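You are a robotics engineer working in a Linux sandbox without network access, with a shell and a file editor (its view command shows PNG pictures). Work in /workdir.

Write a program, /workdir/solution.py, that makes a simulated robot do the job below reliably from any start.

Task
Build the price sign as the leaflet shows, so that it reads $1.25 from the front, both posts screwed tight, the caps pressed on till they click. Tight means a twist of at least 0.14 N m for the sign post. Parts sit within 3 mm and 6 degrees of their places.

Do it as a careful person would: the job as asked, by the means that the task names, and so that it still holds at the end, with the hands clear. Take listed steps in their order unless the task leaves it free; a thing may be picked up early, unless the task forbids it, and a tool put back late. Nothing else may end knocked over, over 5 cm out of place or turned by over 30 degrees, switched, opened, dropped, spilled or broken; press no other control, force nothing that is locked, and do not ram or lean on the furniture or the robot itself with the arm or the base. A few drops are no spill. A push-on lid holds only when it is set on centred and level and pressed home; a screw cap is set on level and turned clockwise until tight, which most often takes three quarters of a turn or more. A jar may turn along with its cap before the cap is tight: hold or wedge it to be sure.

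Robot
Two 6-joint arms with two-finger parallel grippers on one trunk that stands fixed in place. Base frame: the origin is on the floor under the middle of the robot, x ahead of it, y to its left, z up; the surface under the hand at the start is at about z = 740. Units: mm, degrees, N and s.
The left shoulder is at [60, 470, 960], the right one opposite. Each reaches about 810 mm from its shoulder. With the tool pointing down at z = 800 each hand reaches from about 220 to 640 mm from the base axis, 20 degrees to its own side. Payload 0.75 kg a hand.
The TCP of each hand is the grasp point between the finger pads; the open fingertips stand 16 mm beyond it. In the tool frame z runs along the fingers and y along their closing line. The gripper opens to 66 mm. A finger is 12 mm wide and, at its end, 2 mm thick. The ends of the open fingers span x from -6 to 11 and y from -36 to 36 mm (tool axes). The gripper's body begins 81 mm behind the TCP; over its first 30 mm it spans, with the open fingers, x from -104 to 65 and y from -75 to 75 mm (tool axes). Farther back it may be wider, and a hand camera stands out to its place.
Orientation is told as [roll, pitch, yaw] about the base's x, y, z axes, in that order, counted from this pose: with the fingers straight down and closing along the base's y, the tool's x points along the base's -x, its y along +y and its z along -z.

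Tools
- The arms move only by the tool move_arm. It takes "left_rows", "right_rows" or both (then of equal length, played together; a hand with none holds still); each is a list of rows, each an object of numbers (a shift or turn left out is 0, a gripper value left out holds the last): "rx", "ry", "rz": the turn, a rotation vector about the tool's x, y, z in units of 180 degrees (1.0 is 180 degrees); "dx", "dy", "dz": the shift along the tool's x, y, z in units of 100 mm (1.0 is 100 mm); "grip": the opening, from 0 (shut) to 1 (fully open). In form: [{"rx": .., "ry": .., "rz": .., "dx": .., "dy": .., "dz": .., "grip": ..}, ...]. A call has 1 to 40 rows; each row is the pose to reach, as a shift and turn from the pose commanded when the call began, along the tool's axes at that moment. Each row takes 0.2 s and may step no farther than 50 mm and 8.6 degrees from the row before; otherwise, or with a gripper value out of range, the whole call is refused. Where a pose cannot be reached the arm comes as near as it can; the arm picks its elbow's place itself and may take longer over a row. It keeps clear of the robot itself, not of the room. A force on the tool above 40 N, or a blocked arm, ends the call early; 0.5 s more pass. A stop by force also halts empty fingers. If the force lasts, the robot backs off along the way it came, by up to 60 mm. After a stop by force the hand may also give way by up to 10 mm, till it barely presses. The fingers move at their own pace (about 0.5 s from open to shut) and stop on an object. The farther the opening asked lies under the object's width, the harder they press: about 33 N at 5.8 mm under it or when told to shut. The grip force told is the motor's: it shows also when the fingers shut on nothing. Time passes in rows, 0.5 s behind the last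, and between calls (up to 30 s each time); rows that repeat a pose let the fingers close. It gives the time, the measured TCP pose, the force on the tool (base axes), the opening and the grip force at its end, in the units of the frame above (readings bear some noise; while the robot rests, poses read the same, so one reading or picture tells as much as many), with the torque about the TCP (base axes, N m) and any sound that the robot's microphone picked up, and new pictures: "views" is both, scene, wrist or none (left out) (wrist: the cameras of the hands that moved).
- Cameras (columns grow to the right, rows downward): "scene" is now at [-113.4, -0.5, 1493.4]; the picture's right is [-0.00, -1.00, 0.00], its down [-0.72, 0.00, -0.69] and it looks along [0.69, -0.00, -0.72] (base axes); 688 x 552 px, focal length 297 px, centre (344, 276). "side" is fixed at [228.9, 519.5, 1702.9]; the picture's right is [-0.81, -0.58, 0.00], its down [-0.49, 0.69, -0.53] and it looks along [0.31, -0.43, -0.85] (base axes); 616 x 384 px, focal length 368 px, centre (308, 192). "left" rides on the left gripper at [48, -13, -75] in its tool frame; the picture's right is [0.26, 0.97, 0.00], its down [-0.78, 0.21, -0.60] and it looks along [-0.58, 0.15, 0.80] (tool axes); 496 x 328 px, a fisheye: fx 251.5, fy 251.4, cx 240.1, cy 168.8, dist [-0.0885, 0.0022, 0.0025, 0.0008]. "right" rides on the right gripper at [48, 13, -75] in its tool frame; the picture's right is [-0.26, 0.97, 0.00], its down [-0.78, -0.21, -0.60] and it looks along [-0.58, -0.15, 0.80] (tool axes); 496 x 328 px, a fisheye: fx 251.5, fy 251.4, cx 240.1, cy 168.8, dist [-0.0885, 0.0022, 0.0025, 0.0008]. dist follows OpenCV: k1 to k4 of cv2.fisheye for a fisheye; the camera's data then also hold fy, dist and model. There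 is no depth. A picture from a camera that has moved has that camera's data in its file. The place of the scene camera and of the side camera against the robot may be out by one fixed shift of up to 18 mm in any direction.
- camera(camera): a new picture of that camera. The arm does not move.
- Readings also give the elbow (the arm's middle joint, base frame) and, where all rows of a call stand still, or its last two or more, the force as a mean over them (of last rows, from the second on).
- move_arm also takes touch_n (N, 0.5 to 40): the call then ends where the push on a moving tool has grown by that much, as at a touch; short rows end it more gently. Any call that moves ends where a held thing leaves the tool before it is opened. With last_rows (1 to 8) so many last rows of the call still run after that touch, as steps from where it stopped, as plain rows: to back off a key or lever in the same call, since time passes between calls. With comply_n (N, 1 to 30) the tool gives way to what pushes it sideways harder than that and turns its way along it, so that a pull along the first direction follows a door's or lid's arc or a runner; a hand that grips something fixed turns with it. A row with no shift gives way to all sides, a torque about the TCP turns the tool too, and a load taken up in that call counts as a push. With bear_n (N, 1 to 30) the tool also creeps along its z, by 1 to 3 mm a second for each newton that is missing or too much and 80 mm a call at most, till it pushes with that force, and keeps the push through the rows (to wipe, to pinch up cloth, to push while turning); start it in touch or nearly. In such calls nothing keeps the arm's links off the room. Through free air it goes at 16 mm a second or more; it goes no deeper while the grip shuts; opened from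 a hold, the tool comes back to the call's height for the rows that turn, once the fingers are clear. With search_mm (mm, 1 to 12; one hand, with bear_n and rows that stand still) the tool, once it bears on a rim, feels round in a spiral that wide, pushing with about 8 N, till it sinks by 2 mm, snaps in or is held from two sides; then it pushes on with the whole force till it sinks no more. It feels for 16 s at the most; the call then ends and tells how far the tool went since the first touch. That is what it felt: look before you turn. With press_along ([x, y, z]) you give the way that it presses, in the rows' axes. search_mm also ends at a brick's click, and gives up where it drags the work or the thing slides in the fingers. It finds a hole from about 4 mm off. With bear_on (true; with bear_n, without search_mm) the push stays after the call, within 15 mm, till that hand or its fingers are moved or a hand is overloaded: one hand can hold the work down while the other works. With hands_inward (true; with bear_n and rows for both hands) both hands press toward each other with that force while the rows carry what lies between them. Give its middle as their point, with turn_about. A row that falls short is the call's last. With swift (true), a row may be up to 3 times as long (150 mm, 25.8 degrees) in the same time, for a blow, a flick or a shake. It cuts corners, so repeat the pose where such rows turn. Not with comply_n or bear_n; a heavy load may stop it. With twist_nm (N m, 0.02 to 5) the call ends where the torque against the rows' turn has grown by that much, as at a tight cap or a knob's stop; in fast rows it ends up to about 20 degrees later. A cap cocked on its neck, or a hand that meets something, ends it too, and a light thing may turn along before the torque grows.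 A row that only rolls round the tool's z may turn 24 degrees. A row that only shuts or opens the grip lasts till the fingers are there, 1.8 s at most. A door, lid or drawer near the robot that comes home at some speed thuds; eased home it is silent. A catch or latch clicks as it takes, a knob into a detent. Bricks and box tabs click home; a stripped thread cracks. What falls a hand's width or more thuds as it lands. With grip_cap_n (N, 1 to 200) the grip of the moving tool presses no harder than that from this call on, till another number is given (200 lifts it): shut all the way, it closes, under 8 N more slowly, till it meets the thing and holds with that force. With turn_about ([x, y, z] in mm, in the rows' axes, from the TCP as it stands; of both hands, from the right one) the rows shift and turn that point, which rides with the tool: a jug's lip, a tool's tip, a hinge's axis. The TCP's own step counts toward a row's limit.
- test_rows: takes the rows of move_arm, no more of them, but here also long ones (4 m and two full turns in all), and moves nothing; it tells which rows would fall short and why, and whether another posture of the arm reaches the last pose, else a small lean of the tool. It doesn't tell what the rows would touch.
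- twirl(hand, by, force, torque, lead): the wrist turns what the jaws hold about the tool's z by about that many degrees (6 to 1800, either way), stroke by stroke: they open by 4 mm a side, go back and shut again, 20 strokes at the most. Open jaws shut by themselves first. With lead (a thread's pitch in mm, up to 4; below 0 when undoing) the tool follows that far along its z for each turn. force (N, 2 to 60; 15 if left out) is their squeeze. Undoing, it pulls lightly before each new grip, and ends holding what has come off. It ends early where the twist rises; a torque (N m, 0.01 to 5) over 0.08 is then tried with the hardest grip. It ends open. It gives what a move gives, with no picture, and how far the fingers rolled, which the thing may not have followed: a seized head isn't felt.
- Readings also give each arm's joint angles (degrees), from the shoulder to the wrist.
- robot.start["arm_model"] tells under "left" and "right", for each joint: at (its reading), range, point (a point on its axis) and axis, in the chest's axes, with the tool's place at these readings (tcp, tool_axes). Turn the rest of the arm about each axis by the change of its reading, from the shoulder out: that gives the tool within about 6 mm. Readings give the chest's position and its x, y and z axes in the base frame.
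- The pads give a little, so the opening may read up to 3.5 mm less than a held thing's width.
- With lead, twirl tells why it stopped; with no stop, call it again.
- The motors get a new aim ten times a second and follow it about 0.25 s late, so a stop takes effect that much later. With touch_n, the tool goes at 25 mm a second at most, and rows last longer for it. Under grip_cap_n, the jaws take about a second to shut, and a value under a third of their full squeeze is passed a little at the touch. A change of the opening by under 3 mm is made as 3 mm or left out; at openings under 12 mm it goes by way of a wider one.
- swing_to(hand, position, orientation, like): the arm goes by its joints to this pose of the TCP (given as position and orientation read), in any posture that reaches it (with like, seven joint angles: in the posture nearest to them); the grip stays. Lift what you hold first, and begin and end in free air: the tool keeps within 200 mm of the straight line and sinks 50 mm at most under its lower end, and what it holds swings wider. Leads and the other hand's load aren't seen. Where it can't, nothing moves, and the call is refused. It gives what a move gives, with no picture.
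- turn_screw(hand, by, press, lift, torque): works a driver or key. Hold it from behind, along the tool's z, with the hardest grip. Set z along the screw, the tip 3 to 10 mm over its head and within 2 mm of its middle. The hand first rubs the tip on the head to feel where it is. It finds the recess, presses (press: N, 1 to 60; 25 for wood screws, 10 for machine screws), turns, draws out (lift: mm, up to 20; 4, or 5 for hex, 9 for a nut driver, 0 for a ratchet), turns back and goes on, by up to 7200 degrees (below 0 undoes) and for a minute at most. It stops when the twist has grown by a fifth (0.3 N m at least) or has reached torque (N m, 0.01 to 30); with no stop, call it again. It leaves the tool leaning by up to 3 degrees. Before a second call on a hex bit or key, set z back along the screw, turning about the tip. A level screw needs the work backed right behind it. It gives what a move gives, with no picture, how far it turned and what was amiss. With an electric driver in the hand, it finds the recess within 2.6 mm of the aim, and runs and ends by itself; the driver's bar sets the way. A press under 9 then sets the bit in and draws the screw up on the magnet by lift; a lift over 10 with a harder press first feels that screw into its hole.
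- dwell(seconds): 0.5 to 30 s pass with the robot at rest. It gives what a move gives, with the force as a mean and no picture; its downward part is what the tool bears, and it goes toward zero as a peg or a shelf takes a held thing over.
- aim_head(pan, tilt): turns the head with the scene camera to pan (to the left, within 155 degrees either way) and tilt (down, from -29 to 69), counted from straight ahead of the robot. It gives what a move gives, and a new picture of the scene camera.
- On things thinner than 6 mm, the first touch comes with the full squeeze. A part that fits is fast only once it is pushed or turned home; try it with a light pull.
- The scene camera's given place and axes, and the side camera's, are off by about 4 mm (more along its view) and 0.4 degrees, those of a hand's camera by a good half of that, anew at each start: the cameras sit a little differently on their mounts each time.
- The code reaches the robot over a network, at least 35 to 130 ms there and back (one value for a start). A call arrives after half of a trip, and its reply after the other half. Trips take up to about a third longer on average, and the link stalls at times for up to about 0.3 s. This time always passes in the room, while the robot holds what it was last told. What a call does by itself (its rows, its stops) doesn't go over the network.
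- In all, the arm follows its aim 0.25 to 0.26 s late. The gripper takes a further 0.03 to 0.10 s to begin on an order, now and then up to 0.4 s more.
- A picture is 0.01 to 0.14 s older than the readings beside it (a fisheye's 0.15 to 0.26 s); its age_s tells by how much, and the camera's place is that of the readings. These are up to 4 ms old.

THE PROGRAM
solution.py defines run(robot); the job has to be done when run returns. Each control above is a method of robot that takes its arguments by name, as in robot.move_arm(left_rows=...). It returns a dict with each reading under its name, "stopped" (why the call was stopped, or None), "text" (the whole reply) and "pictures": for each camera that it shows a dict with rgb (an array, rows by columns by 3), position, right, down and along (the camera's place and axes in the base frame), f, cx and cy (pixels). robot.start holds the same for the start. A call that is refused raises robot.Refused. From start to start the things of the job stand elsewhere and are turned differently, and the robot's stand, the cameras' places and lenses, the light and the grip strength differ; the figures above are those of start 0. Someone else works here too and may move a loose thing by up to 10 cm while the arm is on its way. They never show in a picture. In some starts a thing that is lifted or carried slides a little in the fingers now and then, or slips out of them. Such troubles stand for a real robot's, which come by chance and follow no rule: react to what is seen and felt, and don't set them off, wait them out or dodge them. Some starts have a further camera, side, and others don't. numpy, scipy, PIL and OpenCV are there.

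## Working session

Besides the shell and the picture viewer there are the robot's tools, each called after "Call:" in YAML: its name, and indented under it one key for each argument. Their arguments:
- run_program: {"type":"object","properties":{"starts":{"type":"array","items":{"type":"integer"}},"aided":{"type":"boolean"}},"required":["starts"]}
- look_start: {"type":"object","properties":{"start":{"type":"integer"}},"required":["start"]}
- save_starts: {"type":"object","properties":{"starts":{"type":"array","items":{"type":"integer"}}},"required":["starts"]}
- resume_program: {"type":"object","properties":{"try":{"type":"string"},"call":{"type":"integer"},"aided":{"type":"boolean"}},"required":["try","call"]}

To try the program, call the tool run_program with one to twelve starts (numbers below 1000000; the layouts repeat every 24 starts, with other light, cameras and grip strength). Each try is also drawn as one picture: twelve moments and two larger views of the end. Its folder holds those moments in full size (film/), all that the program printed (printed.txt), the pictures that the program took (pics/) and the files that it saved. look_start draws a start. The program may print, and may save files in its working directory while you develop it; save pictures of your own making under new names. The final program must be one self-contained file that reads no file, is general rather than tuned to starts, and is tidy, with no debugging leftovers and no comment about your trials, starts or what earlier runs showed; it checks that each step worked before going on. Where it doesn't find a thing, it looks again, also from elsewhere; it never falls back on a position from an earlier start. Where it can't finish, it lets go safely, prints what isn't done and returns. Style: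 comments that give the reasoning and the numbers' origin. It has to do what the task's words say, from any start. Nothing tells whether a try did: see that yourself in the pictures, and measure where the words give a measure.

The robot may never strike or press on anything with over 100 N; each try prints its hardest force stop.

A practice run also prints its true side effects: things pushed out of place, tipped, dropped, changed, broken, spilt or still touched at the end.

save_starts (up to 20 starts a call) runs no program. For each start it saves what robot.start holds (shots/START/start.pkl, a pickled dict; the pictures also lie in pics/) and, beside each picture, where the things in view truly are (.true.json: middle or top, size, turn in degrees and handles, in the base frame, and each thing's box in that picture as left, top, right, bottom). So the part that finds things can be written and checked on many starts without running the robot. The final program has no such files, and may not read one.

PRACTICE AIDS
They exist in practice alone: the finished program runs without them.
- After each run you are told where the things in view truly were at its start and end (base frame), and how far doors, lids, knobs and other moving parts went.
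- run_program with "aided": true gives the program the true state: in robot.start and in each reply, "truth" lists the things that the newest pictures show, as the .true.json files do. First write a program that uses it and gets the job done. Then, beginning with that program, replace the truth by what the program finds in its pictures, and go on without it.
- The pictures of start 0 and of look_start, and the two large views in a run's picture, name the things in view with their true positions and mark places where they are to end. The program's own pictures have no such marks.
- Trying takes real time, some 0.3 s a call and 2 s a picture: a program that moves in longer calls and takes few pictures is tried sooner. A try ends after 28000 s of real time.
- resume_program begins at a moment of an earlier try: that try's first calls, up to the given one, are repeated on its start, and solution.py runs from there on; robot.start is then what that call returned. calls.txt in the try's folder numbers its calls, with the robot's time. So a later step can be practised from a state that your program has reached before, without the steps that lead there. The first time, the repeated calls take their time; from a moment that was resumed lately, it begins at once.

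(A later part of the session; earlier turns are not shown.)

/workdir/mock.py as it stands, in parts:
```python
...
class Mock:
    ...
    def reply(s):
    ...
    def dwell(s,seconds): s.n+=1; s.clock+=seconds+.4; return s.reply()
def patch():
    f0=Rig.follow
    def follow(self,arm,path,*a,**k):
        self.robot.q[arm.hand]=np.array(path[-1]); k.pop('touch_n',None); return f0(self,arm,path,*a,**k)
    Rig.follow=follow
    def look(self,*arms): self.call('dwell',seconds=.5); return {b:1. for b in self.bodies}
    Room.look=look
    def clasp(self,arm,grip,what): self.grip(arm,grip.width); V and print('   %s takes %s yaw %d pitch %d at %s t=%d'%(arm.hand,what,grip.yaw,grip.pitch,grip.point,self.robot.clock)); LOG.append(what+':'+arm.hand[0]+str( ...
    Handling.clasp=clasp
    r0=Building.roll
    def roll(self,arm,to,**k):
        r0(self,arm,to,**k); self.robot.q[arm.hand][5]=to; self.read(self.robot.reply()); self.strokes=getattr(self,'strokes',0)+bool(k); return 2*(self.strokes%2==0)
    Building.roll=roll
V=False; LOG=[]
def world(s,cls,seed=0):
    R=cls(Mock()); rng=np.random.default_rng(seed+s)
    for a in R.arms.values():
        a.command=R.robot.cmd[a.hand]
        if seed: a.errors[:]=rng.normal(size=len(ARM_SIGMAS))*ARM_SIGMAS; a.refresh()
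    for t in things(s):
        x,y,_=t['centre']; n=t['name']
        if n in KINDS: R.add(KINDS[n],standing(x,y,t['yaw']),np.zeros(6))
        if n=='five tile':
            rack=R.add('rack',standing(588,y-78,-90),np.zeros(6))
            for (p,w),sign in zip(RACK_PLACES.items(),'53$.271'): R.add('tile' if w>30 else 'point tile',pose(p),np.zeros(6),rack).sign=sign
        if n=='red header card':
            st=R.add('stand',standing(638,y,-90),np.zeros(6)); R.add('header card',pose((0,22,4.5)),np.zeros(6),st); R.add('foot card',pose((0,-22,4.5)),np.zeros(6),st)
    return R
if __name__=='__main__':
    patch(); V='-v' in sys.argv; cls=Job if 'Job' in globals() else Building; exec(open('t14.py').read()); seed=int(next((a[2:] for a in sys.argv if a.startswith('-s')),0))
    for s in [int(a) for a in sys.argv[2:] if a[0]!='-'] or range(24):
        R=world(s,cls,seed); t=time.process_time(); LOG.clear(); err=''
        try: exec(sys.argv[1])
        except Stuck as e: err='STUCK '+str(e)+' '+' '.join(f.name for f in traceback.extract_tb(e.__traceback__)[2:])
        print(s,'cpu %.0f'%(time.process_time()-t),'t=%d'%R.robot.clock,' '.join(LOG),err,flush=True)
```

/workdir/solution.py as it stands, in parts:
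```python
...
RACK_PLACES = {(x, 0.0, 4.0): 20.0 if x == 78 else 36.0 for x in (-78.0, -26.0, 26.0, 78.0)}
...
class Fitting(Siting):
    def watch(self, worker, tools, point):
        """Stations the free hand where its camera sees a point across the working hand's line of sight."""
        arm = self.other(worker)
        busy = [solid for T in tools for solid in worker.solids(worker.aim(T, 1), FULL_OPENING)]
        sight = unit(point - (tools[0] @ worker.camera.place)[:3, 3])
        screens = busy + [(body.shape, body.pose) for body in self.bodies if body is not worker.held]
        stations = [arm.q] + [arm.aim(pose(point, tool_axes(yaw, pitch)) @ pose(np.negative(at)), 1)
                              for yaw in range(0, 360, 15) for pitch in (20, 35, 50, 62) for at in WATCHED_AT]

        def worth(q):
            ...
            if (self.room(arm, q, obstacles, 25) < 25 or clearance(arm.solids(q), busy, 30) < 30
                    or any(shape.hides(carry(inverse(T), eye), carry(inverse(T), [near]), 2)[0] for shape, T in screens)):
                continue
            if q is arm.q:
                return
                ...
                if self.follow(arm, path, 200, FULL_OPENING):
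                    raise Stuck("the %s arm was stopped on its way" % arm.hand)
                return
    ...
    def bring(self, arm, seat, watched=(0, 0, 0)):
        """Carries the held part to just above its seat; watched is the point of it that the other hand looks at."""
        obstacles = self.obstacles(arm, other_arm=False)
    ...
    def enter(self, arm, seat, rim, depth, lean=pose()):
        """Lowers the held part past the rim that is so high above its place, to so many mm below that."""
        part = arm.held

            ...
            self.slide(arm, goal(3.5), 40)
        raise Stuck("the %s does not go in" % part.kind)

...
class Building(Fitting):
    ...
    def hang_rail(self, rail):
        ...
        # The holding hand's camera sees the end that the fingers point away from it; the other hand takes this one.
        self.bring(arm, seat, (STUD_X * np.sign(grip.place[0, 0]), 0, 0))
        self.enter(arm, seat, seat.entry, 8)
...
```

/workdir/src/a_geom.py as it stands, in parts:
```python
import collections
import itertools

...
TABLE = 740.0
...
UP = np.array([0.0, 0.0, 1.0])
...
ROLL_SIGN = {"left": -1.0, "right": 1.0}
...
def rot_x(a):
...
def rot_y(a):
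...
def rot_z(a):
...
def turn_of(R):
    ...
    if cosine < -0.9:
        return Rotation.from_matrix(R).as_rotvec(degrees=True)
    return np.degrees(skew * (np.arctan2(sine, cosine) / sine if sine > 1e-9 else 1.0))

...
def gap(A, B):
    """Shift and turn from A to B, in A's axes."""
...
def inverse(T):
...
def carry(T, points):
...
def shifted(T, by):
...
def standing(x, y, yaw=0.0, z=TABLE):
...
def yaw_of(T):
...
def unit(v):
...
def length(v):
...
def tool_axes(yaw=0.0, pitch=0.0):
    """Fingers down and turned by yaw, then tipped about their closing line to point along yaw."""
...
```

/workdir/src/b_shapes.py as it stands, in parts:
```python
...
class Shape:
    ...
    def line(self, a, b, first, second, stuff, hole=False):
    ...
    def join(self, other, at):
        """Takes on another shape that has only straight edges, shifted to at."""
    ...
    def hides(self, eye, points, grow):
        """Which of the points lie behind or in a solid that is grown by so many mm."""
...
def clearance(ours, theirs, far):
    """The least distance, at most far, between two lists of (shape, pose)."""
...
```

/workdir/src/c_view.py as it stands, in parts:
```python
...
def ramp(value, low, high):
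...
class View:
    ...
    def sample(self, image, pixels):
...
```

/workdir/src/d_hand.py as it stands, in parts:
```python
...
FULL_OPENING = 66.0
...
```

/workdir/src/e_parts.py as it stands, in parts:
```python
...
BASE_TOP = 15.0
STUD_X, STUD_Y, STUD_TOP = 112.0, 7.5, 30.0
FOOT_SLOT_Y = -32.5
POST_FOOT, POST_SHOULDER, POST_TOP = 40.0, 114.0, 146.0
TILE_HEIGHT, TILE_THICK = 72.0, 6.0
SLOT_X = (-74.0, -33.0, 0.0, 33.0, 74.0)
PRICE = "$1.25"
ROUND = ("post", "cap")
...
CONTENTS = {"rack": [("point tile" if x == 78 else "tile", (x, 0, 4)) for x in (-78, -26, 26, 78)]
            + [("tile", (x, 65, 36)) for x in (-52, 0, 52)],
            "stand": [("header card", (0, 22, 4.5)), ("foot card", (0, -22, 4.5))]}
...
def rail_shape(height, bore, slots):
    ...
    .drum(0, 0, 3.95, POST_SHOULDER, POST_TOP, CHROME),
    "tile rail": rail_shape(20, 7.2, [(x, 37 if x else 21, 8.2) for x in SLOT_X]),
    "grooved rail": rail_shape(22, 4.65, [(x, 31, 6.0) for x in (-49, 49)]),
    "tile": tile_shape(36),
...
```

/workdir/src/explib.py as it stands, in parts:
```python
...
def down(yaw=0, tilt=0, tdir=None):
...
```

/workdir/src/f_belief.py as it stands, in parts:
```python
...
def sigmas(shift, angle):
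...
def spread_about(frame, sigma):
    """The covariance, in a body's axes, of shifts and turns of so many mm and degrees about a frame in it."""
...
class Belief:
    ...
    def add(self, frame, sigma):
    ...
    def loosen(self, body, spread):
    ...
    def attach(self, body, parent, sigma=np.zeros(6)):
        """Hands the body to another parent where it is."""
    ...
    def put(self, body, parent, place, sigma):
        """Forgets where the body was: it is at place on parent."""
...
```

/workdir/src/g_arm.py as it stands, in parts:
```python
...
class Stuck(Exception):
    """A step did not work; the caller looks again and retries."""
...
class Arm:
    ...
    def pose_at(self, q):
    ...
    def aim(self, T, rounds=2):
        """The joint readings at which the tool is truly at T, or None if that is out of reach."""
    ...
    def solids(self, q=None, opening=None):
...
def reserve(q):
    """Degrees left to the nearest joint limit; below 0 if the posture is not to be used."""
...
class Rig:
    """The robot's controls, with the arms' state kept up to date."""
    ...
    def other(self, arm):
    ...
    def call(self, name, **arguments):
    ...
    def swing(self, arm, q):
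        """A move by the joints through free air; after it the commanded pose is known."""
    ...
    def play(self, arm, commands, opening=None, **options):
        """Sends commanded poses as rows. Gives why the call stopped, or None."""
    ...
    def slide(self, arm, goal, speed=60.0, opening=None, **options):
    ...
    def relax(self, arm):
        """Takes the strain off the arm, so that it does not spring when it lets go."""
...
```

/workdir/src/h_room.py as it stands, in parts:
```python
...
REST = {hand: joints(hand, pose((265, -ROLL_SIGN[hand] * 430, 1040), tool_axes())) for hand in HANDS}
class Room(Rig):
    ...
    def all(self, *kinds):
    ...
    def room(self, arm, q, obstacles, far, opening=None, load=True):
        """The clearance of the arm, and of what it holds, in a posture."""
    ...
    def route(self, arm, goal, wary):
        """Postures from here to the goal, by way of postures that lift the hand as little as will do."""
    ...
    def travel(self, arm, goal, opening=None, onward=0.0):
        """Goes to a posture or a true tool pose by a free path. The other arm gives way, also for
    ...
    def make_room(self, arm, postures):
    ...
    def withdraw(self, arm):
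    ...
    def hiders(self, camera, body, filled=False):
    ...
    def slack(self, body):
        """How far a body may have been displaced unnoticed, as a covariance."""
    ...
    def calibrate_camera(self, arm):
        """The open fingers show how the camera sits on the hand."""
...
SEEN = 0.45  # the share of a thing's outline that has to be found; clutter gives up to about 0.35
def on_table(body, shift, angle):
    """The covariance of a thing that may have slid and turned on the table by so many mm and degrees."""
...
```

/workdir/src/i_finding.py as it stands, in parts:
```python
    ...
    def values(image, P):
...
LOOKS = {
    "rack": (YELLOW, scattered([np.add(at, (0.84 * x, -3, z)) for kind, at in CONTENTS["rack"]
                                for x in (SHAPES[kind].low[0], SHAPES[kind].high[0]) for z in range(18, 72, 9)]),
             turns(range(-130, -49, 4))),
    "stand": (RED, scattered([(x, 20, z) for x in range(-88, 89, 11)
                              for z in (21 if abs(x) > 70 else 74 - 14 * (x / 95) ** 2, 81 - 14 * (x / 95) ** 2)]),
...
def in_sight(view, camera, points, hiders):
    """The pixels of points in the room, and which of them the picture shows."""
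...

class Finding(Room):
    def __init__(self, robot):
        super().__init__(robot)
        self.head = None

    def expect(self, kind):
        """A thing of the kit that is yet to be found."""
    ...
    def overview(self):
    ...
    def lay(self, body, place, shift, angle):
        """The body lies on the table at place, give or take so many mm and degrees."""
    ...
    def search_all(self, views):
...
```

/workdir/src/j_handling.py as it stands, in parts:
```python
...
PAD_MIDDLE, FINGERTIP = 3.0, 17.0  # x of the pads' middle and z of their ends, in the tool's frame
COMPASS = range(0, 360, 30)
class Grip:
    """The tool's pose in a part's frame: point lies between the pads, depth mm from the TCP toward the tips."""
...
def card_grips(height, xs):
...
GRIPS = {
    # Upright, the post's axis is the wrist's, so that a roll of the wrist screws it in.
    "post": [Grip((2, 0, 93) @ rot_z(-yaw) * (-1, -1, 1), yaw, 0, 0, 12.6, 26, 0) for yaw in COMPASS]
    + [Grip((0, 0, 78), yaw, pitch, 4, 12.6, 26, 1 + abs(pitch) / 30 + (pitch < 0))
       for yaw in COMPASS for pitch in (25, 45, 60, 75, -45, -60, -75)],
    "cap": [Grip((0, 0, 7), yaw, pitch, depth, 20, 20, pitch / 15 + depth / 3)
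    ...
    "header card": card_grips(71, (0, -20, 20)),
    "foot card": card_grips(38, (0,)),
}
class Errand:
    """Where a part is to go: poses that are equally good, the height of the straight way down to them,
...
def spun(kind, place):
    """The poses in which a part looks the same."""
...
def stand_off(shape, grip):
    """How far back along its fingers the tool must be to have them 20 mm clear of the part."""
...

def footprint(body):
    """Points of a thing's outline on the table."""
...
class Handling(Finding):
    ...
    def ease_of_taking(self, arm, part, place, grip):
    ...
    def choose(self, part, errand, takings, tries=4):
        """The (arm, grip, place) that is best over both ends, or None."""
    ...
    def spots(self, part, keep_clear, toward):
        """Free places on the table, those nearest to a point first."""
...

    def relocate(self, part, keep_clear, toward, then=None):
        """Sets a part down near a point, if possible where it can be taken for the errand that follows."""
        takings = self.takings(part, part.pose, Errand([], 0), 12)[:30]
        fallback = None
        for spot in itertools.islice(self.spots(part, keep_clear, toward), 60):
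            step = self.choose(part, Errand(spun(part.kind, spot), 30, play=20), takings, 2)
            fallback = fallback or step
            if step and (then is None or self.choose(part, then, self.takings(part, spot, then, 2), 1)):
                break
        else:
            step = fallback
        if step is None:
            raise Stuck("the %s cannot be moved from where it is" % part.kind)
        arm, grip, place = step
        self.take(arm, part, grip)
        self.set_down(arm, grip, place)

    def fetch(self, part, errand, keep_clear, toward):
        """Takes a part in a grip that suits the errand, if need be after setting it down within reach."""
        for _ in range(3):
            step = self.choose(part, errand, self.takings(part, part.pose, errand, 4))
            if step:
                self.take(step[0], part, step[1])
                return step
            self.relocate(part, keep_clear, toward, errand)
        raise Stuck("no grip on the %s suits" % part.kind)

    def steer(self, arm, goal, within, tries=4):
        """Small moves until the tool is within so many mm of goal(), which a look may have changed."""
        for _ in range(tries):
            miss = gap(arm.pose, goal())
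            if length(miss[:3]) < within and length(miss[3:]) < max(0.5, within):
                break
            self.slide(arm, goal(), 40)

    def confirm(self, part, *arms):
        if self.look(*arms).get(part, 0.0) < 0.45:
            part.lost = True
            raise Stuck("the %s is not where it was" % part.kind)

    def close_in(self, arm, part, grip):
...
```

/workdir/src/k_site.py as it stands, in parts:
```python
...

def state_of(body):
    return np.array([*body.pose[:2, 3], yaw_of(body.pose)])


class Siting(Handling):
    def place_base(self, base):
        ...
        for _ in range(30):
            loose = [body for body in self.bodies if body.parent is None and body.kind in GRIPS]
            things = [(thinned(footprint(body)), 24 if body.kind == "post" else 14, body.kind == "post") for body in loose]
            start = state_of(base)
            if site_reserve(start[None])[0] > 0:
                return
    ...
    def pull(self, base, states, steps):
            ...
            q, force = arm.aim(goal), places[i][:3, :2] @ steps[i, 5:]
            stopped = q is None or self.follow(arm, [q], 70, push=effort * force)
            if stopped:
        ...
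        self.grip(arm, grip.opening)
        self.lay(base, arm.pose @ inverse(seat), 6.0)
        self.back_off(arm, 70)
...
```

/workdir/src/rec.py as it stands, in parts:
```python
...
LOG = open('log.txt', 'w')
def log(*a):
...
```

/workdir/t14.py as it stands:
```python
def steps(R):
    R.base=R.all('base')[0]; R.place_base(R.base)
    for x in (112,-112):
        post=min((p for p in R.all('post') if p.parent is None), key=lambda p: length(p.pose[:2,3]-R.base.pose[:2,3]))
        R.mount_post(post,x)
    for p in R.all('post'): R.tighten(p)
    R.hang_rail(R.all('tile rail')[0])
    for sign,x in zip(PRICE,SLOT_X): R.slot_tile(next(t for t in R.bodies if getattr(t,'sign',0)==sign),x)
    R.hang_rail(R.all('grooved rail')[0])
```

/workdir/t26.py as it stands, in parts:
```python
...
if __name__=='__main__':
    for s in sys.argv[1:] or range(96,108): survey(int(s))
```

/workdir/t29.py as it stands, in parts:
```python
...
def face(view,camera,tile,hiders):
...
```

```bash
cd /workdir; python - <<'E'
def sub(f, a, b):
    s=open(f).read(); assert s.count(a)==1, (f,a,s.count(a)); open(f,'w').write(s.replace(a,b))
i='src/i_finding.py'
sub(i,'''class Finding(Room):
    def __init__(self, robot):
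        super().__init__(robot)
        self.head = None
''','''# The middle lines of the price's characters, in mm on a tile's face.
STROKES = {"$": [(7, 11), (4, 16), (-3, 16), (-7, 11), (-5, 5), (5, -5), (7, -11), (3, -16), (-4, -16), (-7, -11)],
           "1": [(-4, 12), (3, 17), (3, -18)],
           "2": [(-7, 10), (-4, 17), (3, 17), (7, 11), (5, 3), (-6, -13), (-7, -17), (8, -17)],
           "5": [(7, 17), (-6, 17), (-6, 1), (0, 5), (6, 1), (7, -10), (3, -17), (-3, -17), (-7, -10)]}


def read_tile(view, camera, tile, hiders):
    """How well a tile's face matches each character; nothing if the face is hidden."""
    x, z = np.meshgrid(np.arange(-16, 17.0), np.arange(69, 13, -1.0))
    points = carry(tile.pose, np.c_[x.ravel(), np.full(x.size, -TILE_THICK / 2), z.ravel()])
    pixels, seen = in_sight(view, camera, points, hiders)
    if seen.mean() < 0.95:
        return {}
    level = np.log(view.sample(view.rgb, pixels.reshape(*x.shape, 2))[..., 0] + 8)
    ink, scores = (np.percentile(level, 85, axis=1, keepdims=True) - level).astype(np.float32), {}
    for sign, stroke in STROKES.items():
        glyph = cv2.polylines(np.zeros((48, 26), np.float32), [np.array(stroke) * (1, -1) + (13, 24)], False, 1, 3)
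        scores[sign] = cv2.matchTemplate(ink, cv2.GaussianBlur(glyph, (0, 0), 1.3), cv2.TM_CCOEFF_NORMED).max()
    return scores


STATION_HEIGHT = 995.0  # the fingers then pass 90 mm above the tallest loose thing
SWEEP = [np.array([x, y, TABLE]) for x in (540.0, 360.0) for y in (300.0, 100.0, -100.0, -300.0, 500.0)]


class Finding(Room):
    def __init__(self, robot):
        super().__init__(robot)
        self.head, self.views = None, []
''')
s=open(i).read().rstrip('\n')+'''

    def peer(self, point, tried, yaws=range(-120, 121, 30)):
        """Looks down on a point between a hand's fingers, from a place that is not among those tried for it."""
        options = []
        for arm, yaw, ahead in itertools.product(self.arms.values(), yaws, (140, 70, 200)):
            at = point[:2] - ahead * rot_z(yaw)[:2, 0]
            for height in (STATION_HEIGHT, STATION_HEIGHT + 60):
                q = arm.aim(pose((*at, height), tool_axes(yaw)), 1)
                new = min([length(at - old) for aim, old in tried if length(aim - point) < 60] + [160])
                if reserve(q) > 5 and new > 60:
                    cost = (np.abs(q - arm.q).max() / 90 + abs(ahead - 140) / 100 + (height - STATION_HEIGHT) / 50
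                            + 3 * bool(arm.held) - new / 60)
                    options.append((cost, at, arm, q))
        for _, at, arm, q in sorted(options, key=lambda option: option[0]):
            if self.room(arm, q, self.obstacles(arm, other_arm=False), 25) >= 25:
                tried.append((point, at))
                self.travel(arm, q, None if arm.held else FULL_OPENING)
                return self.look(arm)
        self.views = []
        return {}

    def find(self, patience):
        """Looks from ever more places until all loose things are found and have been seen from close by."""
        tried, swept, misses, overviewed = [], [], collections.Counter(), False
        for _ in range(patience):
            self.search_all(self.views)
            doubtful = [body for body in self.bodies if body.parent is None and (body.lost or not body.checked)]
            if not doubtful:
                return
            # Posts first, since the arms keep clear only of those that they know.
            body = min(doubtful, key=lambda body: (body.lost, body.kind != "post"))
            if not body.lost:
                share = self.peer(body.pose[:3, 3], tried).get(body, 0.0)
                misses[body] += 1
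                if not body.checked and misses[body] % 3 == 0:
                    body.checked, body.lost = share > 0.5, share <= 0.5
            elif not overviewed:
                for arm in self.arms.values():
                    self.withdraw(arm)
                self.views, overviewed = [self.overview()], True
            else:
                # Where it was seen last, then ever farther from there.
                last = body.pose[:3, 3] * (1, 1, 0) + TABLE * UP
                points = SWEEP + [last] * int(last[0] > 0)
                swept.append(min(points, key=lambda point: length(point - last) * (last[0] > 0)
                                 + 250 * sum(length(point - old) < 1 for old in swept)))
                self.peer(swept[-1], tried)

    def read_tiles(self, rack):
        """The tile for each character of the price."""
        tiles, tried, read = self.all("tile"), [], {}
        for x in (0, -50, 50, 0, -50, 50):
            facing = int(yaw_of(rack.pose)) + 90
            shares = self.peer(carry(rack.pose, (x, 30, 0)), tried, (facing, facing - 20, facing + 20))
            for (view, camera), tile in itertools.product(self.views, tiles):
                scores = read_tile(view, camera, tile, self.hiders(camera, tile)) if shares.get(tile, 0) > 0.6 else {}
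                sign = max(scores, key=scores.get, default=None)
                # The right character matches by about 0.9, the most similar wrong one by 0.75.
                if sign and scores[sign] > read.get(sign, (0.82, None))[0]:
                    read[sign] = scores[sign], tile
            if len({tile for _, tile in read.values()}) == len(STROKES):
                return {".": self.all("point tile")[0], **{sign: tile for sign, (_, tile) in read.items()}}
        raise Stuck("the tiles cannot be read")


'''
open(i,'w').write(s)

j='src/j_handling.py'
s=open(j).read()
s=s.replace('"foot card": card_grips(38, (0,)),','"foot card": card_grips(43, (0,)),')
a=s.index('    def relocate(self')
s=s[:a]+'''    def relocate(self, part, keep_clear, toward, then=None):
        """Sets a part down near a point, if possible where it can be taken for the errand that follows."""
        takings, fallback = self.ways_to_take(part, Errand([], 0), 12)[:30], None
        for spot in itertools.islice(self.spots(part, keep_clear, toward), 60):
            step = self.choose(part, Errand(spun(part.kind, spot), 30, play=20), takings, 2)
            fallback = fallback or step
            if step and (then is None or self.choose(part, then, self.takings(part, spot, then, 2), 1)):
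                break
        else:
            step = fallback
        if step is None:
            raise Stuck("the %s cannot be moved from where it is" % part.kind)
        arm, grip, place = step
        self.take(arm, part, grip)
        self.set_down(arm, grip, place)

    def ways_to_take(self, part, errand, most):
        if part.missing:
            raise Stuck("the %s is not found" % part.kind)
        if isinstance(part.parent, Arm):
            arm = part.parent
            return [(0.0, arm, arm.hold)] if arm.hand in errand.hands and errand.suits(arm.hold) else []
        return self.takings(part, part.pose, errand, most)

    def plan(self, part, errand):
        return self.choose(part, errand, self.ways_to_take(part, errand, 4))

    def fetch(self, part, errand, keep_clear, toward):
        """Takes a part in a grip that suits the errand, if need be after setting it down within reach."""
        for _ in range(3):
            step = self.plan(part, errand)
            if step:
                self.take(step[0], part, step[1])
                return step
            if part.kind not in LOOKS:
                break  # tiles and cards do not stand by themselves
            self.relocate(part, keep_clear, toward, errand)
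        raise Stuck("no grip on the %s suits" % part.kind)

    def steer(self, arm, goal, within, tries=4):
        """Small moves until the tool is within so many mm of goal(), which a look may have changed."""
        for _ in range(tries):
            miss = gap(arm.pose, goal())
            if length(miss[:3]) < within and length(miss[3:]) < max(0.5, within):
                break
            self.slide(arm, goal(), 40)

    def confirm(self, part, *arms):
        if self.look(*arms).get(part, 0.0) < SEEN:
            # The next look is to search more widely.
            self.belief.loosen(part, self.slack(part))
            part.checked = False
            raise Stuck("the %s is not where it was" % part.kind)

    def approach(self, arm, goal, distances, opening=None):
        """Travels to the first of these distances from which goal(distance) can be reached."""
        for distance in distances:
            if reserve(arm.aim(goal(distance))) > -3 and arm.aim(goal(distance)) is not None:
                break
        self.travel(arm, goal(distance), opening, distance)

    def close_in(self, arm, part, grip):
        """Brings the open fingers round a part, looking twice on the way."""
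        away = stand_off(part.shape, grip)

        def goal(back=0.0):
            return part.pose @ grip.approach @ pose((0, 0, -back))

        self.approach(arm, goal, (away + 15, away, away - 10), FULL_OPENING)
        self.confirm(part, arm)
        self.slide(arm, goal(away - 12), 70, grip.opening)
        self.confirm(part, arm)
        self.steer(arm, lambda: goal(away - 12), 2.0, 2)
        if self.slide(arm, goal(), 50):
            raise Stuck("the fingers ran into something at the %s" % part.kind)
        self.steer(arm, goal, 1.2, 2)

    def clasp(self, arm, grip, what):
        self.grip(arm, 0)
        if not grip.width - 3.5 < arm.opening < grip.width + 2:
            shut = arm.opening
            self.grip(arm, grip.opening)
            raise Stuck("the fingers shut to %.1f mm on the %s" % (shut, what))

    def take(self, arm, part, grip):
        if arm.held is not part:
            self.close_in(arm, part, grip)
            self.clasp(arm, grip, part.kind)
            self.belief.attach(part, arm)
            arm.held, arm.hold = part, grip
            self.square_up(arm, grip)
            self.lift(arm)
        self.check_hold(arm)

    def lift(self, arm):
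        """Lifts the held part straight up, till it is clear of what it stood in or hung on."""
        part, obstacles = arm.held, self.obstacles(arm, other_arm=False)
        height = next((h for h in range(25, 140, 10) if clearance([(part.shape, shifted(part.pose, h * UP))], obstacles, 4) >= 4), 25)
        for share in (1.0, 0.75, 0.55):
            path = self.line(arm, shifted(arm.pose, share * height * UP))
            if path:
                return self.follow(arm, path, 50, free=False)

    def square_up(self, arm, grip):
        """The pads have centred the part and turned its faces to theirs."""
        part = arm.held
        seat = part.place @ grip.place
        ideal = pose((seat[0, 3], 0, seat[2, 3]), rot_y(turn_of(seat[:3, :3])[1])) @ inverse(grip.place)
        self.belief.put(part, arm, ideal, np.zeros(6))
        self.belief.loosen(part, spread_about(grip.place, sigmas((1.2, 0.4, 1.2), (0.7, 2.0, 0.7))))

    def holds(self, arm):
        return arm.held is not None and arm.opening > max(arm.hold.width - 4, 0.8)

    def check_hold(self, arm, *eyes):
        if not self.holds(arm):
            raise Stuck("the %s has slipped out" % arm.held.kind)
        self.belief.loosen(arm.held, self.slack(arm.held) / 9)
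        self.confirm(arm.held, arm, *eyes)

    def tool_for(self, arm, place):
        """The tool's pose that brings the held part to a place."""
        return place @ inverse(arm.held.place)

    def let_go(self, arm, opening):
        part, arm.held = arm.held, None
        self.grip(arm, opening)
        self.belief.attach(part, None, sigmas(1.0, 1.0))

    def back_off(self, arm, by):
        for share in (1.0, 0.7, 0.4):
            path = self.line(arm, arm.pose @ pose((0, 0, -by * share)))
            if path:
                return self.follow(arm, path, 80)

    def set_down(self, arm, grip, place):
        part = arm.held
        self.travel(arm, self.tool_for(arm, shifted(place, 25 * UP)))
        self.check_hold(arm)
        self.slide(arm, self.tool_for(arm, shifted(place, 5 * UP)), 50)
        self.slide(arm, self.tool_for(arm, shifted(place, -1.5 * UP)), 25, free=False)
        self.let_go(arm, grip.opening)
        self.lay(part, standing(*state_of(part.pose)), 3.5, 1.5)
        self.back_off(arm, stand_off(part.shape, grip))
        self.confirm(part, arm)


'''
s=s.replace('''def footprint(body):''','''def state_of(place):
    return np.array([*place[:2, 3], yaw_of(place)])


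def footprint(body):''')
open(j,'w').write(s)
k='src/k_site.py'
sub(k,'''def state_of(body):
    return np.array([*body.pose[:2, 3], yaw_of(body.pose)])


''','')
sub(k,'start = state_of(base)','start = state_of(base.pose)')
sub(k,'self.lay(base, arm.pose @ inverse(seat), 6.0)','self.lay(base, standing(*state_of(arm.pose @ inverse(seat))), 8.0, 6.0)')
sub(k,'self.follow(arm, [q], 70, push=effort * force)','self.follow(arm, [q], 70, push=effort * force, free=False)')
sub(k,'''            loose = [body for body in self.bodies if body.parent is None and body.kind in GRIPS]
''','''            loose = [body for body in self.bodies if body.parent is None and body.kind in GRIPS]
            if any(body.lost for body in (base, *loose)):
                raise Stuck("something is no longer where it was")
''')
E
cat > src/l_fitting.py <<'E'
# ---------------------------------------------------------------------------
# Fitting a held part into its seat, watched by both hands' cameras.
# ---------------------------------------------------------------------------

class Seat:
    """A part's place on the thing that carries it. It begins to enter so many mm above that place,
    with the points of its underside that lie at these x."""

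    def __init__(self, parent, point, entry, ends=(0.0,)):
        self.parent, self.place, self.entry, self.ends = parent, pose(point), entry, ends

    def pose(self, height=0.0):
        return self.parent.pose @ self.place @ pose(UP * height)

    def miss(self, part):
        return gap(self.pose(), part.pose)

    def heights(self, part):
        return carry(inverse(self.pose()) @ part.pose, [(x, 0, 0) for x in self.ends])[:, 2]

    def spin_like(self, place):
        self.place = self.place @ pose(R=rot_z(30 * round(yaw_of(inverse(self.pose()) @ place) / 30)))


# Where a watching hand has the thing that it watches, in its tool's frame: ahead of the open fingers.
WATCHED_AT = ((25, 0, 80), (15, 0, 115), (0, 0, 160), (-25, 0, 75))
# The aims (x, y, yaw) of one try after the other. The holes have 0.7 mm of play, and the pictures may be as far out.
DITHER = ((0, 0, 0), (0, 0, 0), (0.6, 0, 0), (-0.6, 0, 0), (0, 0.6, 0), (0, -0.6, 0), (0, 0, 0.3), (0, 0, -0.3),
          (1.2, 0, 0), (-1.2, 0, 0))


class Fitting(Siting):
    def watch(self, worker, tools, point):
        """Stations the free hand where its camera sees a point across the working hand's line of sight."""
        arm = self.other(worker)
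        postures = [q for q in (worker.aim(T, 1) for T in tools) if q is not None]
        busy = [solid for q in postures for solid in worker.solids(q, FULL_OPENING)]
        sight = unit((point - (tools[0] @ worker.camera.place)[:3, 3]) * (1, 1, 0))
        screens = busy + [(body.shape, body.pose) for body in self.bodies if body is not worker.held]
        stations = [arm.q] + [arm.aim(pose(point, tool_axes(yaw, pitch)) @ pose(np.negative(at)), 1)
                              for yaw in range(0, 360, 15) for pitch in (20, 35, 50, 62) for at in WATCHED_AT]

        def worth(q):
            camera = arm.pose_at(q) @ arm.camera.place
            ray = point - camera[:3, 3]
            if unit(ray) @ camera[:3, 2] < 0.8:
                return 0.0
            # It should look down a little, to see the rims of holes; staying put saves a move.
            return ((0.15 + abs(np.cross(sight, unit(ray * (1, 1, 0)))[2])) * ramp(-unit(ray)[2], -0.2, 0.4) / length(ray)
                    * (1.3 if q is arm.q else 1))

        obstacles = self.obstacles(arm, other_arm=False)
        for q in sorted((q for q in stations if reserve(q) > 3), key=worth, reverse=True)[:160]:
            eye = (arm.pose_at(q) @ arm.camera.place)[:3, 3]
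            near = point + 16 * unit(eye - point)
            if (self.room(arm, q, obstacles, 25) < 25 or clearance(arm.solids(q), busy, 30) < 30
                    or any(shape.hides(carry(inverse(T), eye), carry(inverse(T), [near]), 2)[0] for shape, T in screens)):
                continue
            if q is arm.q:
                return
            path = self.route(arm, q, True)
            if path:
                if self.follow(arm, path, 200, FULL_OPENING):
                    raise Stuck("the %s arm was stopped on its way" % arm.hand)
                return
        self.make_room(worker, postures)

    def bring(self, arm, seat, watched=(0, 0, 0), lean=pose()):
        """Carries the held part to just above its seat; watched is the point of it that the other hand looks at."""
        def goal(height):
            return self.tool_for(arm, seat.pose(seat.entry + height) @ lean)

        obstacles = self.obstacles(arm, other_arm=False)
        clear = [height for height in (22, 40, 60, 78)
                 if clearance([(arm.held.shape, seat.pose(seat.entry + height) @ lean)], obstacles, 12) >= 12]
        self.approach(arm, goal, clear[:1] + [22, 14])
        self.watch(arm, [goal(10), goal(-seat.entry)], carry(seat.pose(seat.entry), watched))
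        self.check_hold(arm, self.other(arm))
        self.slide(arm, goal(7), 50)

    def enter(self, arm, seat, rim, depth, lean=pose()):
        """Lowers the held part past the rim that is so high above its place, to so many mm below that.
        The arm is so soft that a miss presses with a few newtons only."""
        part = arm.held
        self.check_hold(arm, self.other(arm))
        for aside in DITHER:
            def goal(height):
                return seat.pose(rim + height) @ standing(*aside, z=0) @ lean

            # Always downward, as a joint that turns back scatters most.
            for height in (5.0, 3.7, 2.4):
                self.slide(arm, self.tool_for(arm, goal(height)), 30)
                ends = carry(inverse(goal(height)) @ part.pose, [(x, 0, 0) for x in seat.ends])
                if np.max(length(ends[:, :2] - [(x, 0) for x in seat.ends])) < 0.5:
                    break
            self.slide(arm, self.tool_for(arm, goal(-depth)), 20, free=False)
            self.check_hold(arm, self.other(arm))
            if seat.heights(part).max() < rim - 0.4 * depth:
                return
            self.slide(arm, self.tool_for(arm, goal(8)), 40, free=False)
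            self.check_hold(arm, self.other(arm))
        raise Stuck("the %s does not go in" % part.kind)

    def leave(self, arm, seat, opening, back):
        part = arm.held
        self.relax(arm)
        self.let_go(arm, opening)
        self.rest_in(part, seat)
        self.back_off(arm, back)

    def rest_in(self, part, seat):
        """The part has been let go in its seat, where it may have stuck on the way down."""
        self.belief.put(part, seat.parent, seat.place, sigmas((0.6, 0.6, 3.0), (1.5, 1.5, 0 if part.kind in ROUND else 1.0)))
        self.belief.loosen(self.base, on_table(self.base, 0.3, 0.15))

    def is_home(self, part, seat):
        """Looks whether a part sits well within the 3 mm and 6 degrees that are allowed."""
        self.confirm(part, *self.arms.values())
        miss = seat.miss(part)
        return length(miss[:3]) < 2.2 and seat.heights(part).max() < 2.0 and length(miss[3:5]) < 4.5

    def press(self, arm, force):
        """Pushes straight down where the hand is, harder and harder. Tells whether something clicked."""
        q, heard = arm.q.copy(), len(self.sounds)
        for newtons in np.arange(6, force + 1, 6):
            stopped = self.follow(arm, [q], 50, push=-newtons * UP, free=False) or self.play(arm, [arm.command] * 2)
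            if stopped or "click" in self.sounds[heard:]:
                break
        self.relax(arm)
        return "click" in self.sounds[heard:]

    def press_on(self, part, x, force):
        """Presses on a part's top with the fingertips; on a dome they stand apart, so as not to slide off."""
        top, gape = (part.shape.high[2] + 2.2, 8) if part.kind == "cap" else (part.shape.high[2], 0)
        pokes = [Grip((x, 0, top), yaw, pitch, FINGERTIP, 0, gape, pitch / 15) for yaw in COMPASS for pitch in (0, 15, 30)]
        options = [(self.ease_of_taking(arm, part, part.pose, poke), arm, poke) for arm in self.arms.values() for poke in pokes]
        options = [(ease - poke.cost, arm, poke) for ease, arm, poke in options if ease is not None]
        if not options:
            raise Stuck("no hand can press on the %s" % part.kind)
        _, arm, poke = max(options, key=lambda option: option[0])

        def goal(back):
            return part.pose @ poke.place @ pose((0, 0, -back))

        self.approach(arm, goal, (35, 20), 30)
        self.confirm(part, arm)
        self.slide(arm, goal(5), 50, gape)
        self.steer(arm, lambda: goal(3), 0.8, 3)
        self.slide(arm, goal(-1), 25, free=False)
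        clicked = self.press(arm, force)
        self.belief.loosen(part, np.diag(sigmas((0.3, 0.3, 3.0), (1.0, 1.0, 0.0)) ** 2))
        self.back_off(arm, 35)
        self.grip(arm, FULL_OPENING)
        return clicked

    def settle(self, part, seat):
        """Makes sure that a part has gone all the way down, pressing on its higher end if it has not."""
        for force in (6, 12):
            if self.is_home(part, seat):
                return
            self.press_on(part, 0.7 * seat.ends[seat.heights(part).argmax()], force)
        if not self.is_home(part, seat):
            raise Stuck("the %s does not sit in its place" % part.kind)


E
cat > src/m_build.py <<'E'
# ---------------------------------------------------------------------------
# The leaflet's steps. Each can be called again after a mishap and goes on from what has been done.
# ---------------------------------------------------------------------------

POST_SEAT, POST_LOOSE = 16.2, 5.1  # the foot's height when screwed down, and how much higher it stands before
TILE_SLOT_DEPTH, CARD_SLOT_DEPTH = 14.0, 11.0
ROLL_FROM, ROLL_TO = 160.0, -164.0  # the left wrist's range for a clockwise stroke
THREAD = 1440.0  # degrees from the first turn to the seat
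TIGHT = 0.22  # N m, half as much again as is asked
PARKING = {True: (380, 400), False: (300, -20)}  # where round and other things are set down within reach


class Building(Fitting):
    def __init__(self, robot):
        super().__init__(robot)
        self.base, self.tiles = None, {}
        self.chosen, self.turned = {}, collections.Counter()

    def pick(self, kind, x):
        """Which of two equal parts goes to the stud at x: the nearer one."""
        free = [body for body in self.all(kind) if body not in self.chosen.values()]
        if (kind, x) not in self.chosen:
            self.chosen[kind, x] = min(free, key=lambda body: (body.lost, length(gap(self.base.pose, body.pose)[:2])))
        return self.chosen[kind, x]

    def fetch_for(self, part, seat, errand):
        arm, grip, place = self.fetch(part, errand, footprint(self.base), PARKING[part.kind in ROUND])
        seat.spin_like(place)
        return arm, grip

    def roll(self, arm, to, **options):
        """Rolls the wrist alone to a joint angle."""
        by = ROLL_SIGN[arm.hand] * (to - arm.q[5])
        count = int(abs(by) / 22) + 1
        return self.play(arm, [arm.command @ pose(R=rot_z(by * (i + 1) / count)) for i in range(count)], **options)

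    def wind_back(self, arm, seat, hold):
        """Spins a post's seat, so that a tool at hold on the post has a whole stroke ahead of it."""
        q = arm.aim(seat.pose(POST_LOOSE) @ hold)
        if q is None:
            raise Stuck("the stud is out of reach")
        seat.place = seat.place @ pose(R=rot_z(-ROLL_SIGN[arm.hand] * (ROLL_FROM - q[5])))

    def post_seat(self, x):
        return Seat(self.base, (x, STUD_Y, POST_SEAT), STUD_TOP - POST_SEAT)

    def mount_post(self, x):
        post, seat, arm, grip = self.pick("post", x), self.post_seat(x), self.left, GRIPS["post"][0]
        if post.parent is self.base:
            self.wind_back(arm, seat, grip.place)
            post.place = pose(post.place[:3, 3], seat.place[:3, :3])
            self.close_in(arm, post, grip)
        else:
            errand = Errand(spun("post", seat.pose(POST_LOOSE)), 35, ("left",), lambda grip: grip.pitch == 0)
            arm, grip = self.fetch_for(post, seat, errand)
            self.wind_back(arm, seat, inverse(post.place))
            self.bring(arm, seat)
            self.enter(arm, seat, seat.entry, 5)
            self.slide(arm, self.tool_for(arm, seat.pose(POST_LOOSE - 1)), 25, free=False)
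            self.turned[post] = 0
        self.screw_down(arm, post, seat, grip)

    def screw_down(self, arm, post, seat, grip):
        """Strokes of the wrist, until the twist rises where the thread should end."""
        stops = 0
        for _ in range(11):
            if arm.held is None:
                self.clasp(arm, grip, "post")
                arm.held, arm.hold = post, grip
                self.belief.attach(post, arm)
            # A post that has slid off the wrist's axis would be levered; it is taken anew instead.
            if length(post.place[:2, 2]) < np.radians(2.0) and length(carry(post.place, UP * 50)[:2]) < 2.5:
                start, stopped = arm.q[5], self.roll(arm, ROLL_TO, twist_nm=0.1)
                self.turned[post] += start - arm.q[5]
                stops = stops + 1 if stopped and "torque" in stopped else 0
            self.relax(arm)
            height = np.clip(seat.miss(post)[2], 0, POST_LOOSE)
            self.let_go(arm, grip.opening)
            self.belief.put(post, self.base, seat.place @ pose(UP * height), sigmas((0.25, 0.25, 1.0), (0.3, 0.3, 0)))
            self.belief.loosen(self.base, on_table(self.base, 0.4, 0.2))
            if stops and self.turned[post] > THREAD - 250 or stops > 1:
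                self.back_off(arm, 80)
                return
            self.roll(arm, ROLL_FROM)
            self.confirm(post, arm, self.other(arm))
            self.steer(arm, lambda: post.pose @ grip.place, 1.0, 2)
        self.back_off(arm, 80)  # whether it is down, the tightening will tell

    def tighten(self, x):
        """The pads slip on the post's middle at about the twist that is asked; on its foot they bear twice that."""
        post = self.pick("post", x)
        for _ in range(3):
            arm, grip = self.foot_grip(post)
            self.close_in(arm, post, grip)
            hold = inverse(post.pose) @ arm.pose

            def sweep(*angles):
                return [arm.aim(post.pose @ pose(R=rot_z(-angle)) @ hold) for angle in angles]

            # A first turn with open fingers takes up the joints' friction, which would pass for twist.
            self.follow(arm, sweep(5), 80)
            self.clasp(arm, grip, "post's foot")
            stopped = self.follow(arm, sweep(*range(10, 46, 5)), 65, twist_nm=TIGHT, free=False)
            self.relax(arm)
            self.grip(arm, grip.opening)
            self.belief.loosen(self.base, on_table(self.base, 1.0, 0.6))
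            self.back_off(arm, 65)
            if stopped and "torque" in stopped:
                return
        self.mount_post(x)
        raise Stuck("the post does not get tight")

    def foot_grip(self, post):
        options = []
        for arm, yaw, pitch in itertools.product(self.arms.values(), range(0, 360, 15), (45, 52, 59)):
            grip = Grip((0, 0, 24), yaw, pitch, 3, 26, 22, 0)
            tools = [post.pose @ pose(R=rot_z(-angle)) @ grip.place for angle in (0, 23, 46)]
            ease = self.ease(arm, tools, self.obstacles(arm, [post], other_arm=False), grip.opening)
            if ease is not None and self.ease_of_taking(arm, post, post.pose, grip) is not None:
                options.append((ease - abs(arm.aim(tools[1], 1)[3]) / 40, arm, grip))
        if not options:
            raise Stuck("no hand reaches the post's foot")
        return max(options, key=lambda option: option[0])[1:]

    def rail_task(self, kind):
        rest = POST_FOOT if kind == "tile rail" else POST_SHOULDER
        seat = Seat(self.base, (0, STUD_Y, POST_SEAT + rest), POST_TOP - rest, (-STUD_X, STUD_X))
        return seat, Errand(spun(kind, seat.pose()), seat.entry + 22, suits=lambda grip: abs(grip.point[0]) <= 20)

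    def gather_rail(self, kind):
        """Brings a far rail within reach while there is still room to move it."""
        rail, errand = self.all(kind)[0], self.rail_task(kind)[1]
        for _ in range(2):
            if isinstance(rail.parent, Arm) or self.plan(rail, errand) is None:
                self.relocate(rail, footprint(self.base), PARKING[False], errand)

    def placed(self, part, seat):
        """Whether a part that an earlier try has left in its seat is home; if not, it is taken out again."""
        if part.parent is not seat.parent:
            return False
        seat.spin_like(part.pose)
        self.peer(seat.pose()[:3, 3], [])
        return self.is_home(part, seat)

    def hang_rail(self, kind):
        rail, (seat, errand) = self.all(kind)[0], self.rail_task(kind)
        if self.placed(rail, seat):
            return
        arm, grip = self.fetch_for(rail, seat, errand)
        # The holding hand's camera sees the end that lies ahead of it; the other hand watches the end behind.
        self.bring(arm, seat, (-STUD_X * np.sign(grip.place[0, 0]) * -1, 0, 0))
        self.enter(arm, seat, seat.entry, 5)
        if kind == "tile rail":
            shoulder = POST_SHOULDER - POST_FOOT
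            self.slide(arm, self.tool_for(arm, seat.pose(shoulder + 7)), 40, free=False)
            self.enter(arm, seat, shoulder, 5)
        self.slide(arm, self.tool_for(arm, seat.pose(-1.5)), 40, free=False)
        self.leave(arm, seat, grip.opening, 45)
        self.settle(rail, seat)

    def slot_tile(self, sign, x):
        tile, seat = self.tiles[sign], Seat(self.all("tile rail")[0], (x, 0, 20 - TILE_SLOT_DEPTH), TILE_SLOT_DEPTH)
        if self.placed(tile, seat):
            return
        arm, grip = self.fetch_for(tile, seat, Errand([seat.pose(seat.entry + 8)], 15, ("right",), play=0))
        self.bring(arm, seat)
        self.enter(arm, seat, seat.entry, 6, pose(R=rot_y(4)))  # a corner first
        self.leave(arm, seat, grip.width + 4, 35)
        self.settle(tile, seat)

    def press_cap(self, x):
        cap, rail = self.pick("cap", x), self.all("grooved rail")[0]
        seat = Seat(self.base, (x, STUD_Y, carry(rail.place, (0, 0, 22))[2]), POST_TOP - POST_SHOULDER - 22)
        clicked = False
        if cap.parent is not self.base:
            arm, grip = self.fetch_for(cap, seat, Errand(spun("cap", seat.pose(1)), 32))
            self.bring(arm, seat)
            self.enter(arm, seat, seat.entry, 5)
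            self.slide(arm, self.tool_for(arm, seat.pose(1)), 25, free=False)
            clicked = self.press(arm, 24)
            self.leave(arm, seat, grip.opening, 40)
        # Once the cap is down without a sound, it has clicked before and the hardest push has been tried as well.
        clicked = clicked or self.press_on(cap, 0, 48)
        seat.spin_like(cap.pose)
        if not self.is_home(cap, seat) and not clicked:
            raise Stuck("the cap does not click on")

    def slot_header(self):
        card, rail = self.all("header card")[0], self.all("grooved rail")[0]
        flipped = rot_z(180 * round(yaw_of(rail.place) / 180))
        seat = Seat(rail, (0, 0, 22 - CARD_SLOT_DEPTH), CARD_SLOT_DEPTH, (-50, 50))
        seat.place = seat.place @ pose(R=flipped)
        if self.placed(card, seat):
            return
        arm, grip = self.fetch_for(card, seat, Errand([seat.pose(3)], 25))
        self.bring(arm, seat, (50 * np.sign(grip.place[0, 0]), 0, 0))
        self.enter(arm, seat, seat.entry, 6)
        self.slide(arm, self.tool_for(arm, seat.pose(0)), 25, free=False)
        self.leave(arm, seat, grip.opening, 40)
        self.settle(card, seat)

    def slot_foot_card(self):
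        """Upright over this slot the gripper's bar would meet the header. So the card goes in leaning forward,
        as far as the slot's mouth lets it; then the front finger tips it up, and it drops."""
        card, lean, depth = self.all("foot card")[0], pose(R=rot_x(18)), 3.5
        seat = Seat(self.base, (0, FOOT_SLOT_Y, BASE_TOP - CARD_SLOT_DEPTH), CARD_SLOT_DEPTH)
        if self.placed(card, seat):
            return
        arm, grip = self.fetch_for(card, seat, Errand([seat.pose(seat.entry - depth) @ lean], 25))
        self.bring(arm, seat, lean=lean)
        self.enter(arm, seat, seat.entry, depth, lean)
        # Opened to 13 mm and leaning by 26 degrees, the front tip pushes 1 mm past upright and the rear finger is clear.
        tips = carry(inverse(card.place), (PAD_MIDDLE, 0, FINGERTIP))[2]
        tipped = self.tool_for(arm, seat.pose(seat.entry - 2.5) @ pose((0, 4.8, tips), rot_x(26)) @ pose(-tips * UP))
        arm.held = None
        self.rest_in(card, seat)
        self.slide(arm, tipped, 20, 13, free=False)
        self.back_off(arm, 40)
        self.grip(arm, FULL_OPENING)
        self.settle(card, seat)


E
python - <<'E'
f='/workdir/src/m_build.py'; s=open(f).read()
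s=s.replace("(-STUD_X * np.sign(grip.place[0, 0]) * -1, 0, 0)","(STUD_X * np.sign(grip.place[0, 0]), 0, 0)")
s=s.replace('''        tile, seat = self.tiles[sign], Seat(self.all("tile rail")[0], (x, 0, 20 - TILE_SLOT_DEPTH), TILE_SLOT_DEPTH)
''','''        tile, seat = self.tiles[sign], self.slot_in("tile rail", x, TILE_SLOT_DEPTH)
''')
s=s.replace('''        card, rail = self.all("header card")[0], self.all("grooved rail")[0]
        flipped = rot_z(180 * round(yaw_of(rail.place) / 180))
        seat = Seat(rail, (0, 0, 22 - CARD_SLOT_DEPTH), CARD_SLOT_DEPTH, (-50, 50))
        seat.place = seat.place @ pose(R=flipped)
''','''        card, seat = self.all("header card")[0], self.slot_in("grooved rail", 0, CARD_SLOT_DEPTH, (-50, 50))
''')
s=s.replace('''    def slot_tile(self, sign, x):''','''    def slot_in(self, kind, x, depth, ends=(0.0,)):
        """A seat in a rail that faces the front, whichever way round the rail hangs."""
        rail = self.all(kind)[0]
        seat = Seat(rail, (x, 0, RAIL_HEIGHT[kind] - depth), depth, ends)
        seat.place = pose(R=rot_z(180 * round(yaw_of(rail.place) / 180))) @ seat.place
        return seat

    def slot_tile(self, sign, x):''')
s=s.replace('''        cap, rail = self.pick("cap", x), self.all("grooved rail")[0]
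        seat = Seat(self.base, (x, STUD_Y, carry(rail.place, (0, 0, 22))[2]), POST_TOP - POST_SHOULDER - 22)
        clicked = False
''','''        cap, rest, clicked = self.pick("cap", x), POST_SHOULDER + RAIL_HEIGHT["grooved rail"], False
        seat = Seat(self.pick("post", x), (0, 0, rest), POST_TOP - rest)
''').replace('if cap.parent is not self.base:','if cap.parent is not seat.parent:')
open(f,'w').write(s)
f='/workdir/src/e_parts.py'; s=open(f).read()
s=s.replace('TILE_HEIGHT, TILE_THICK =','RAIL_HEIGHT = {"tile rail": 20.0, "grooved rail": 22.0}\nTILE_HEIGHT, TILE_THICK =')
s=s.replace('rail_shape(20, 7.2','rail_shape(RAIL_HEIGHT["tile rail"], 7.2').replace('rail_shape(22, 4.65','rail_shape(RAIL_HEIGHT["grooved rail"], 4.65')
open(f,'w').write(s)
E
cat > src/n_job.py <<'E'
# ---------------------------------------------------------------------------
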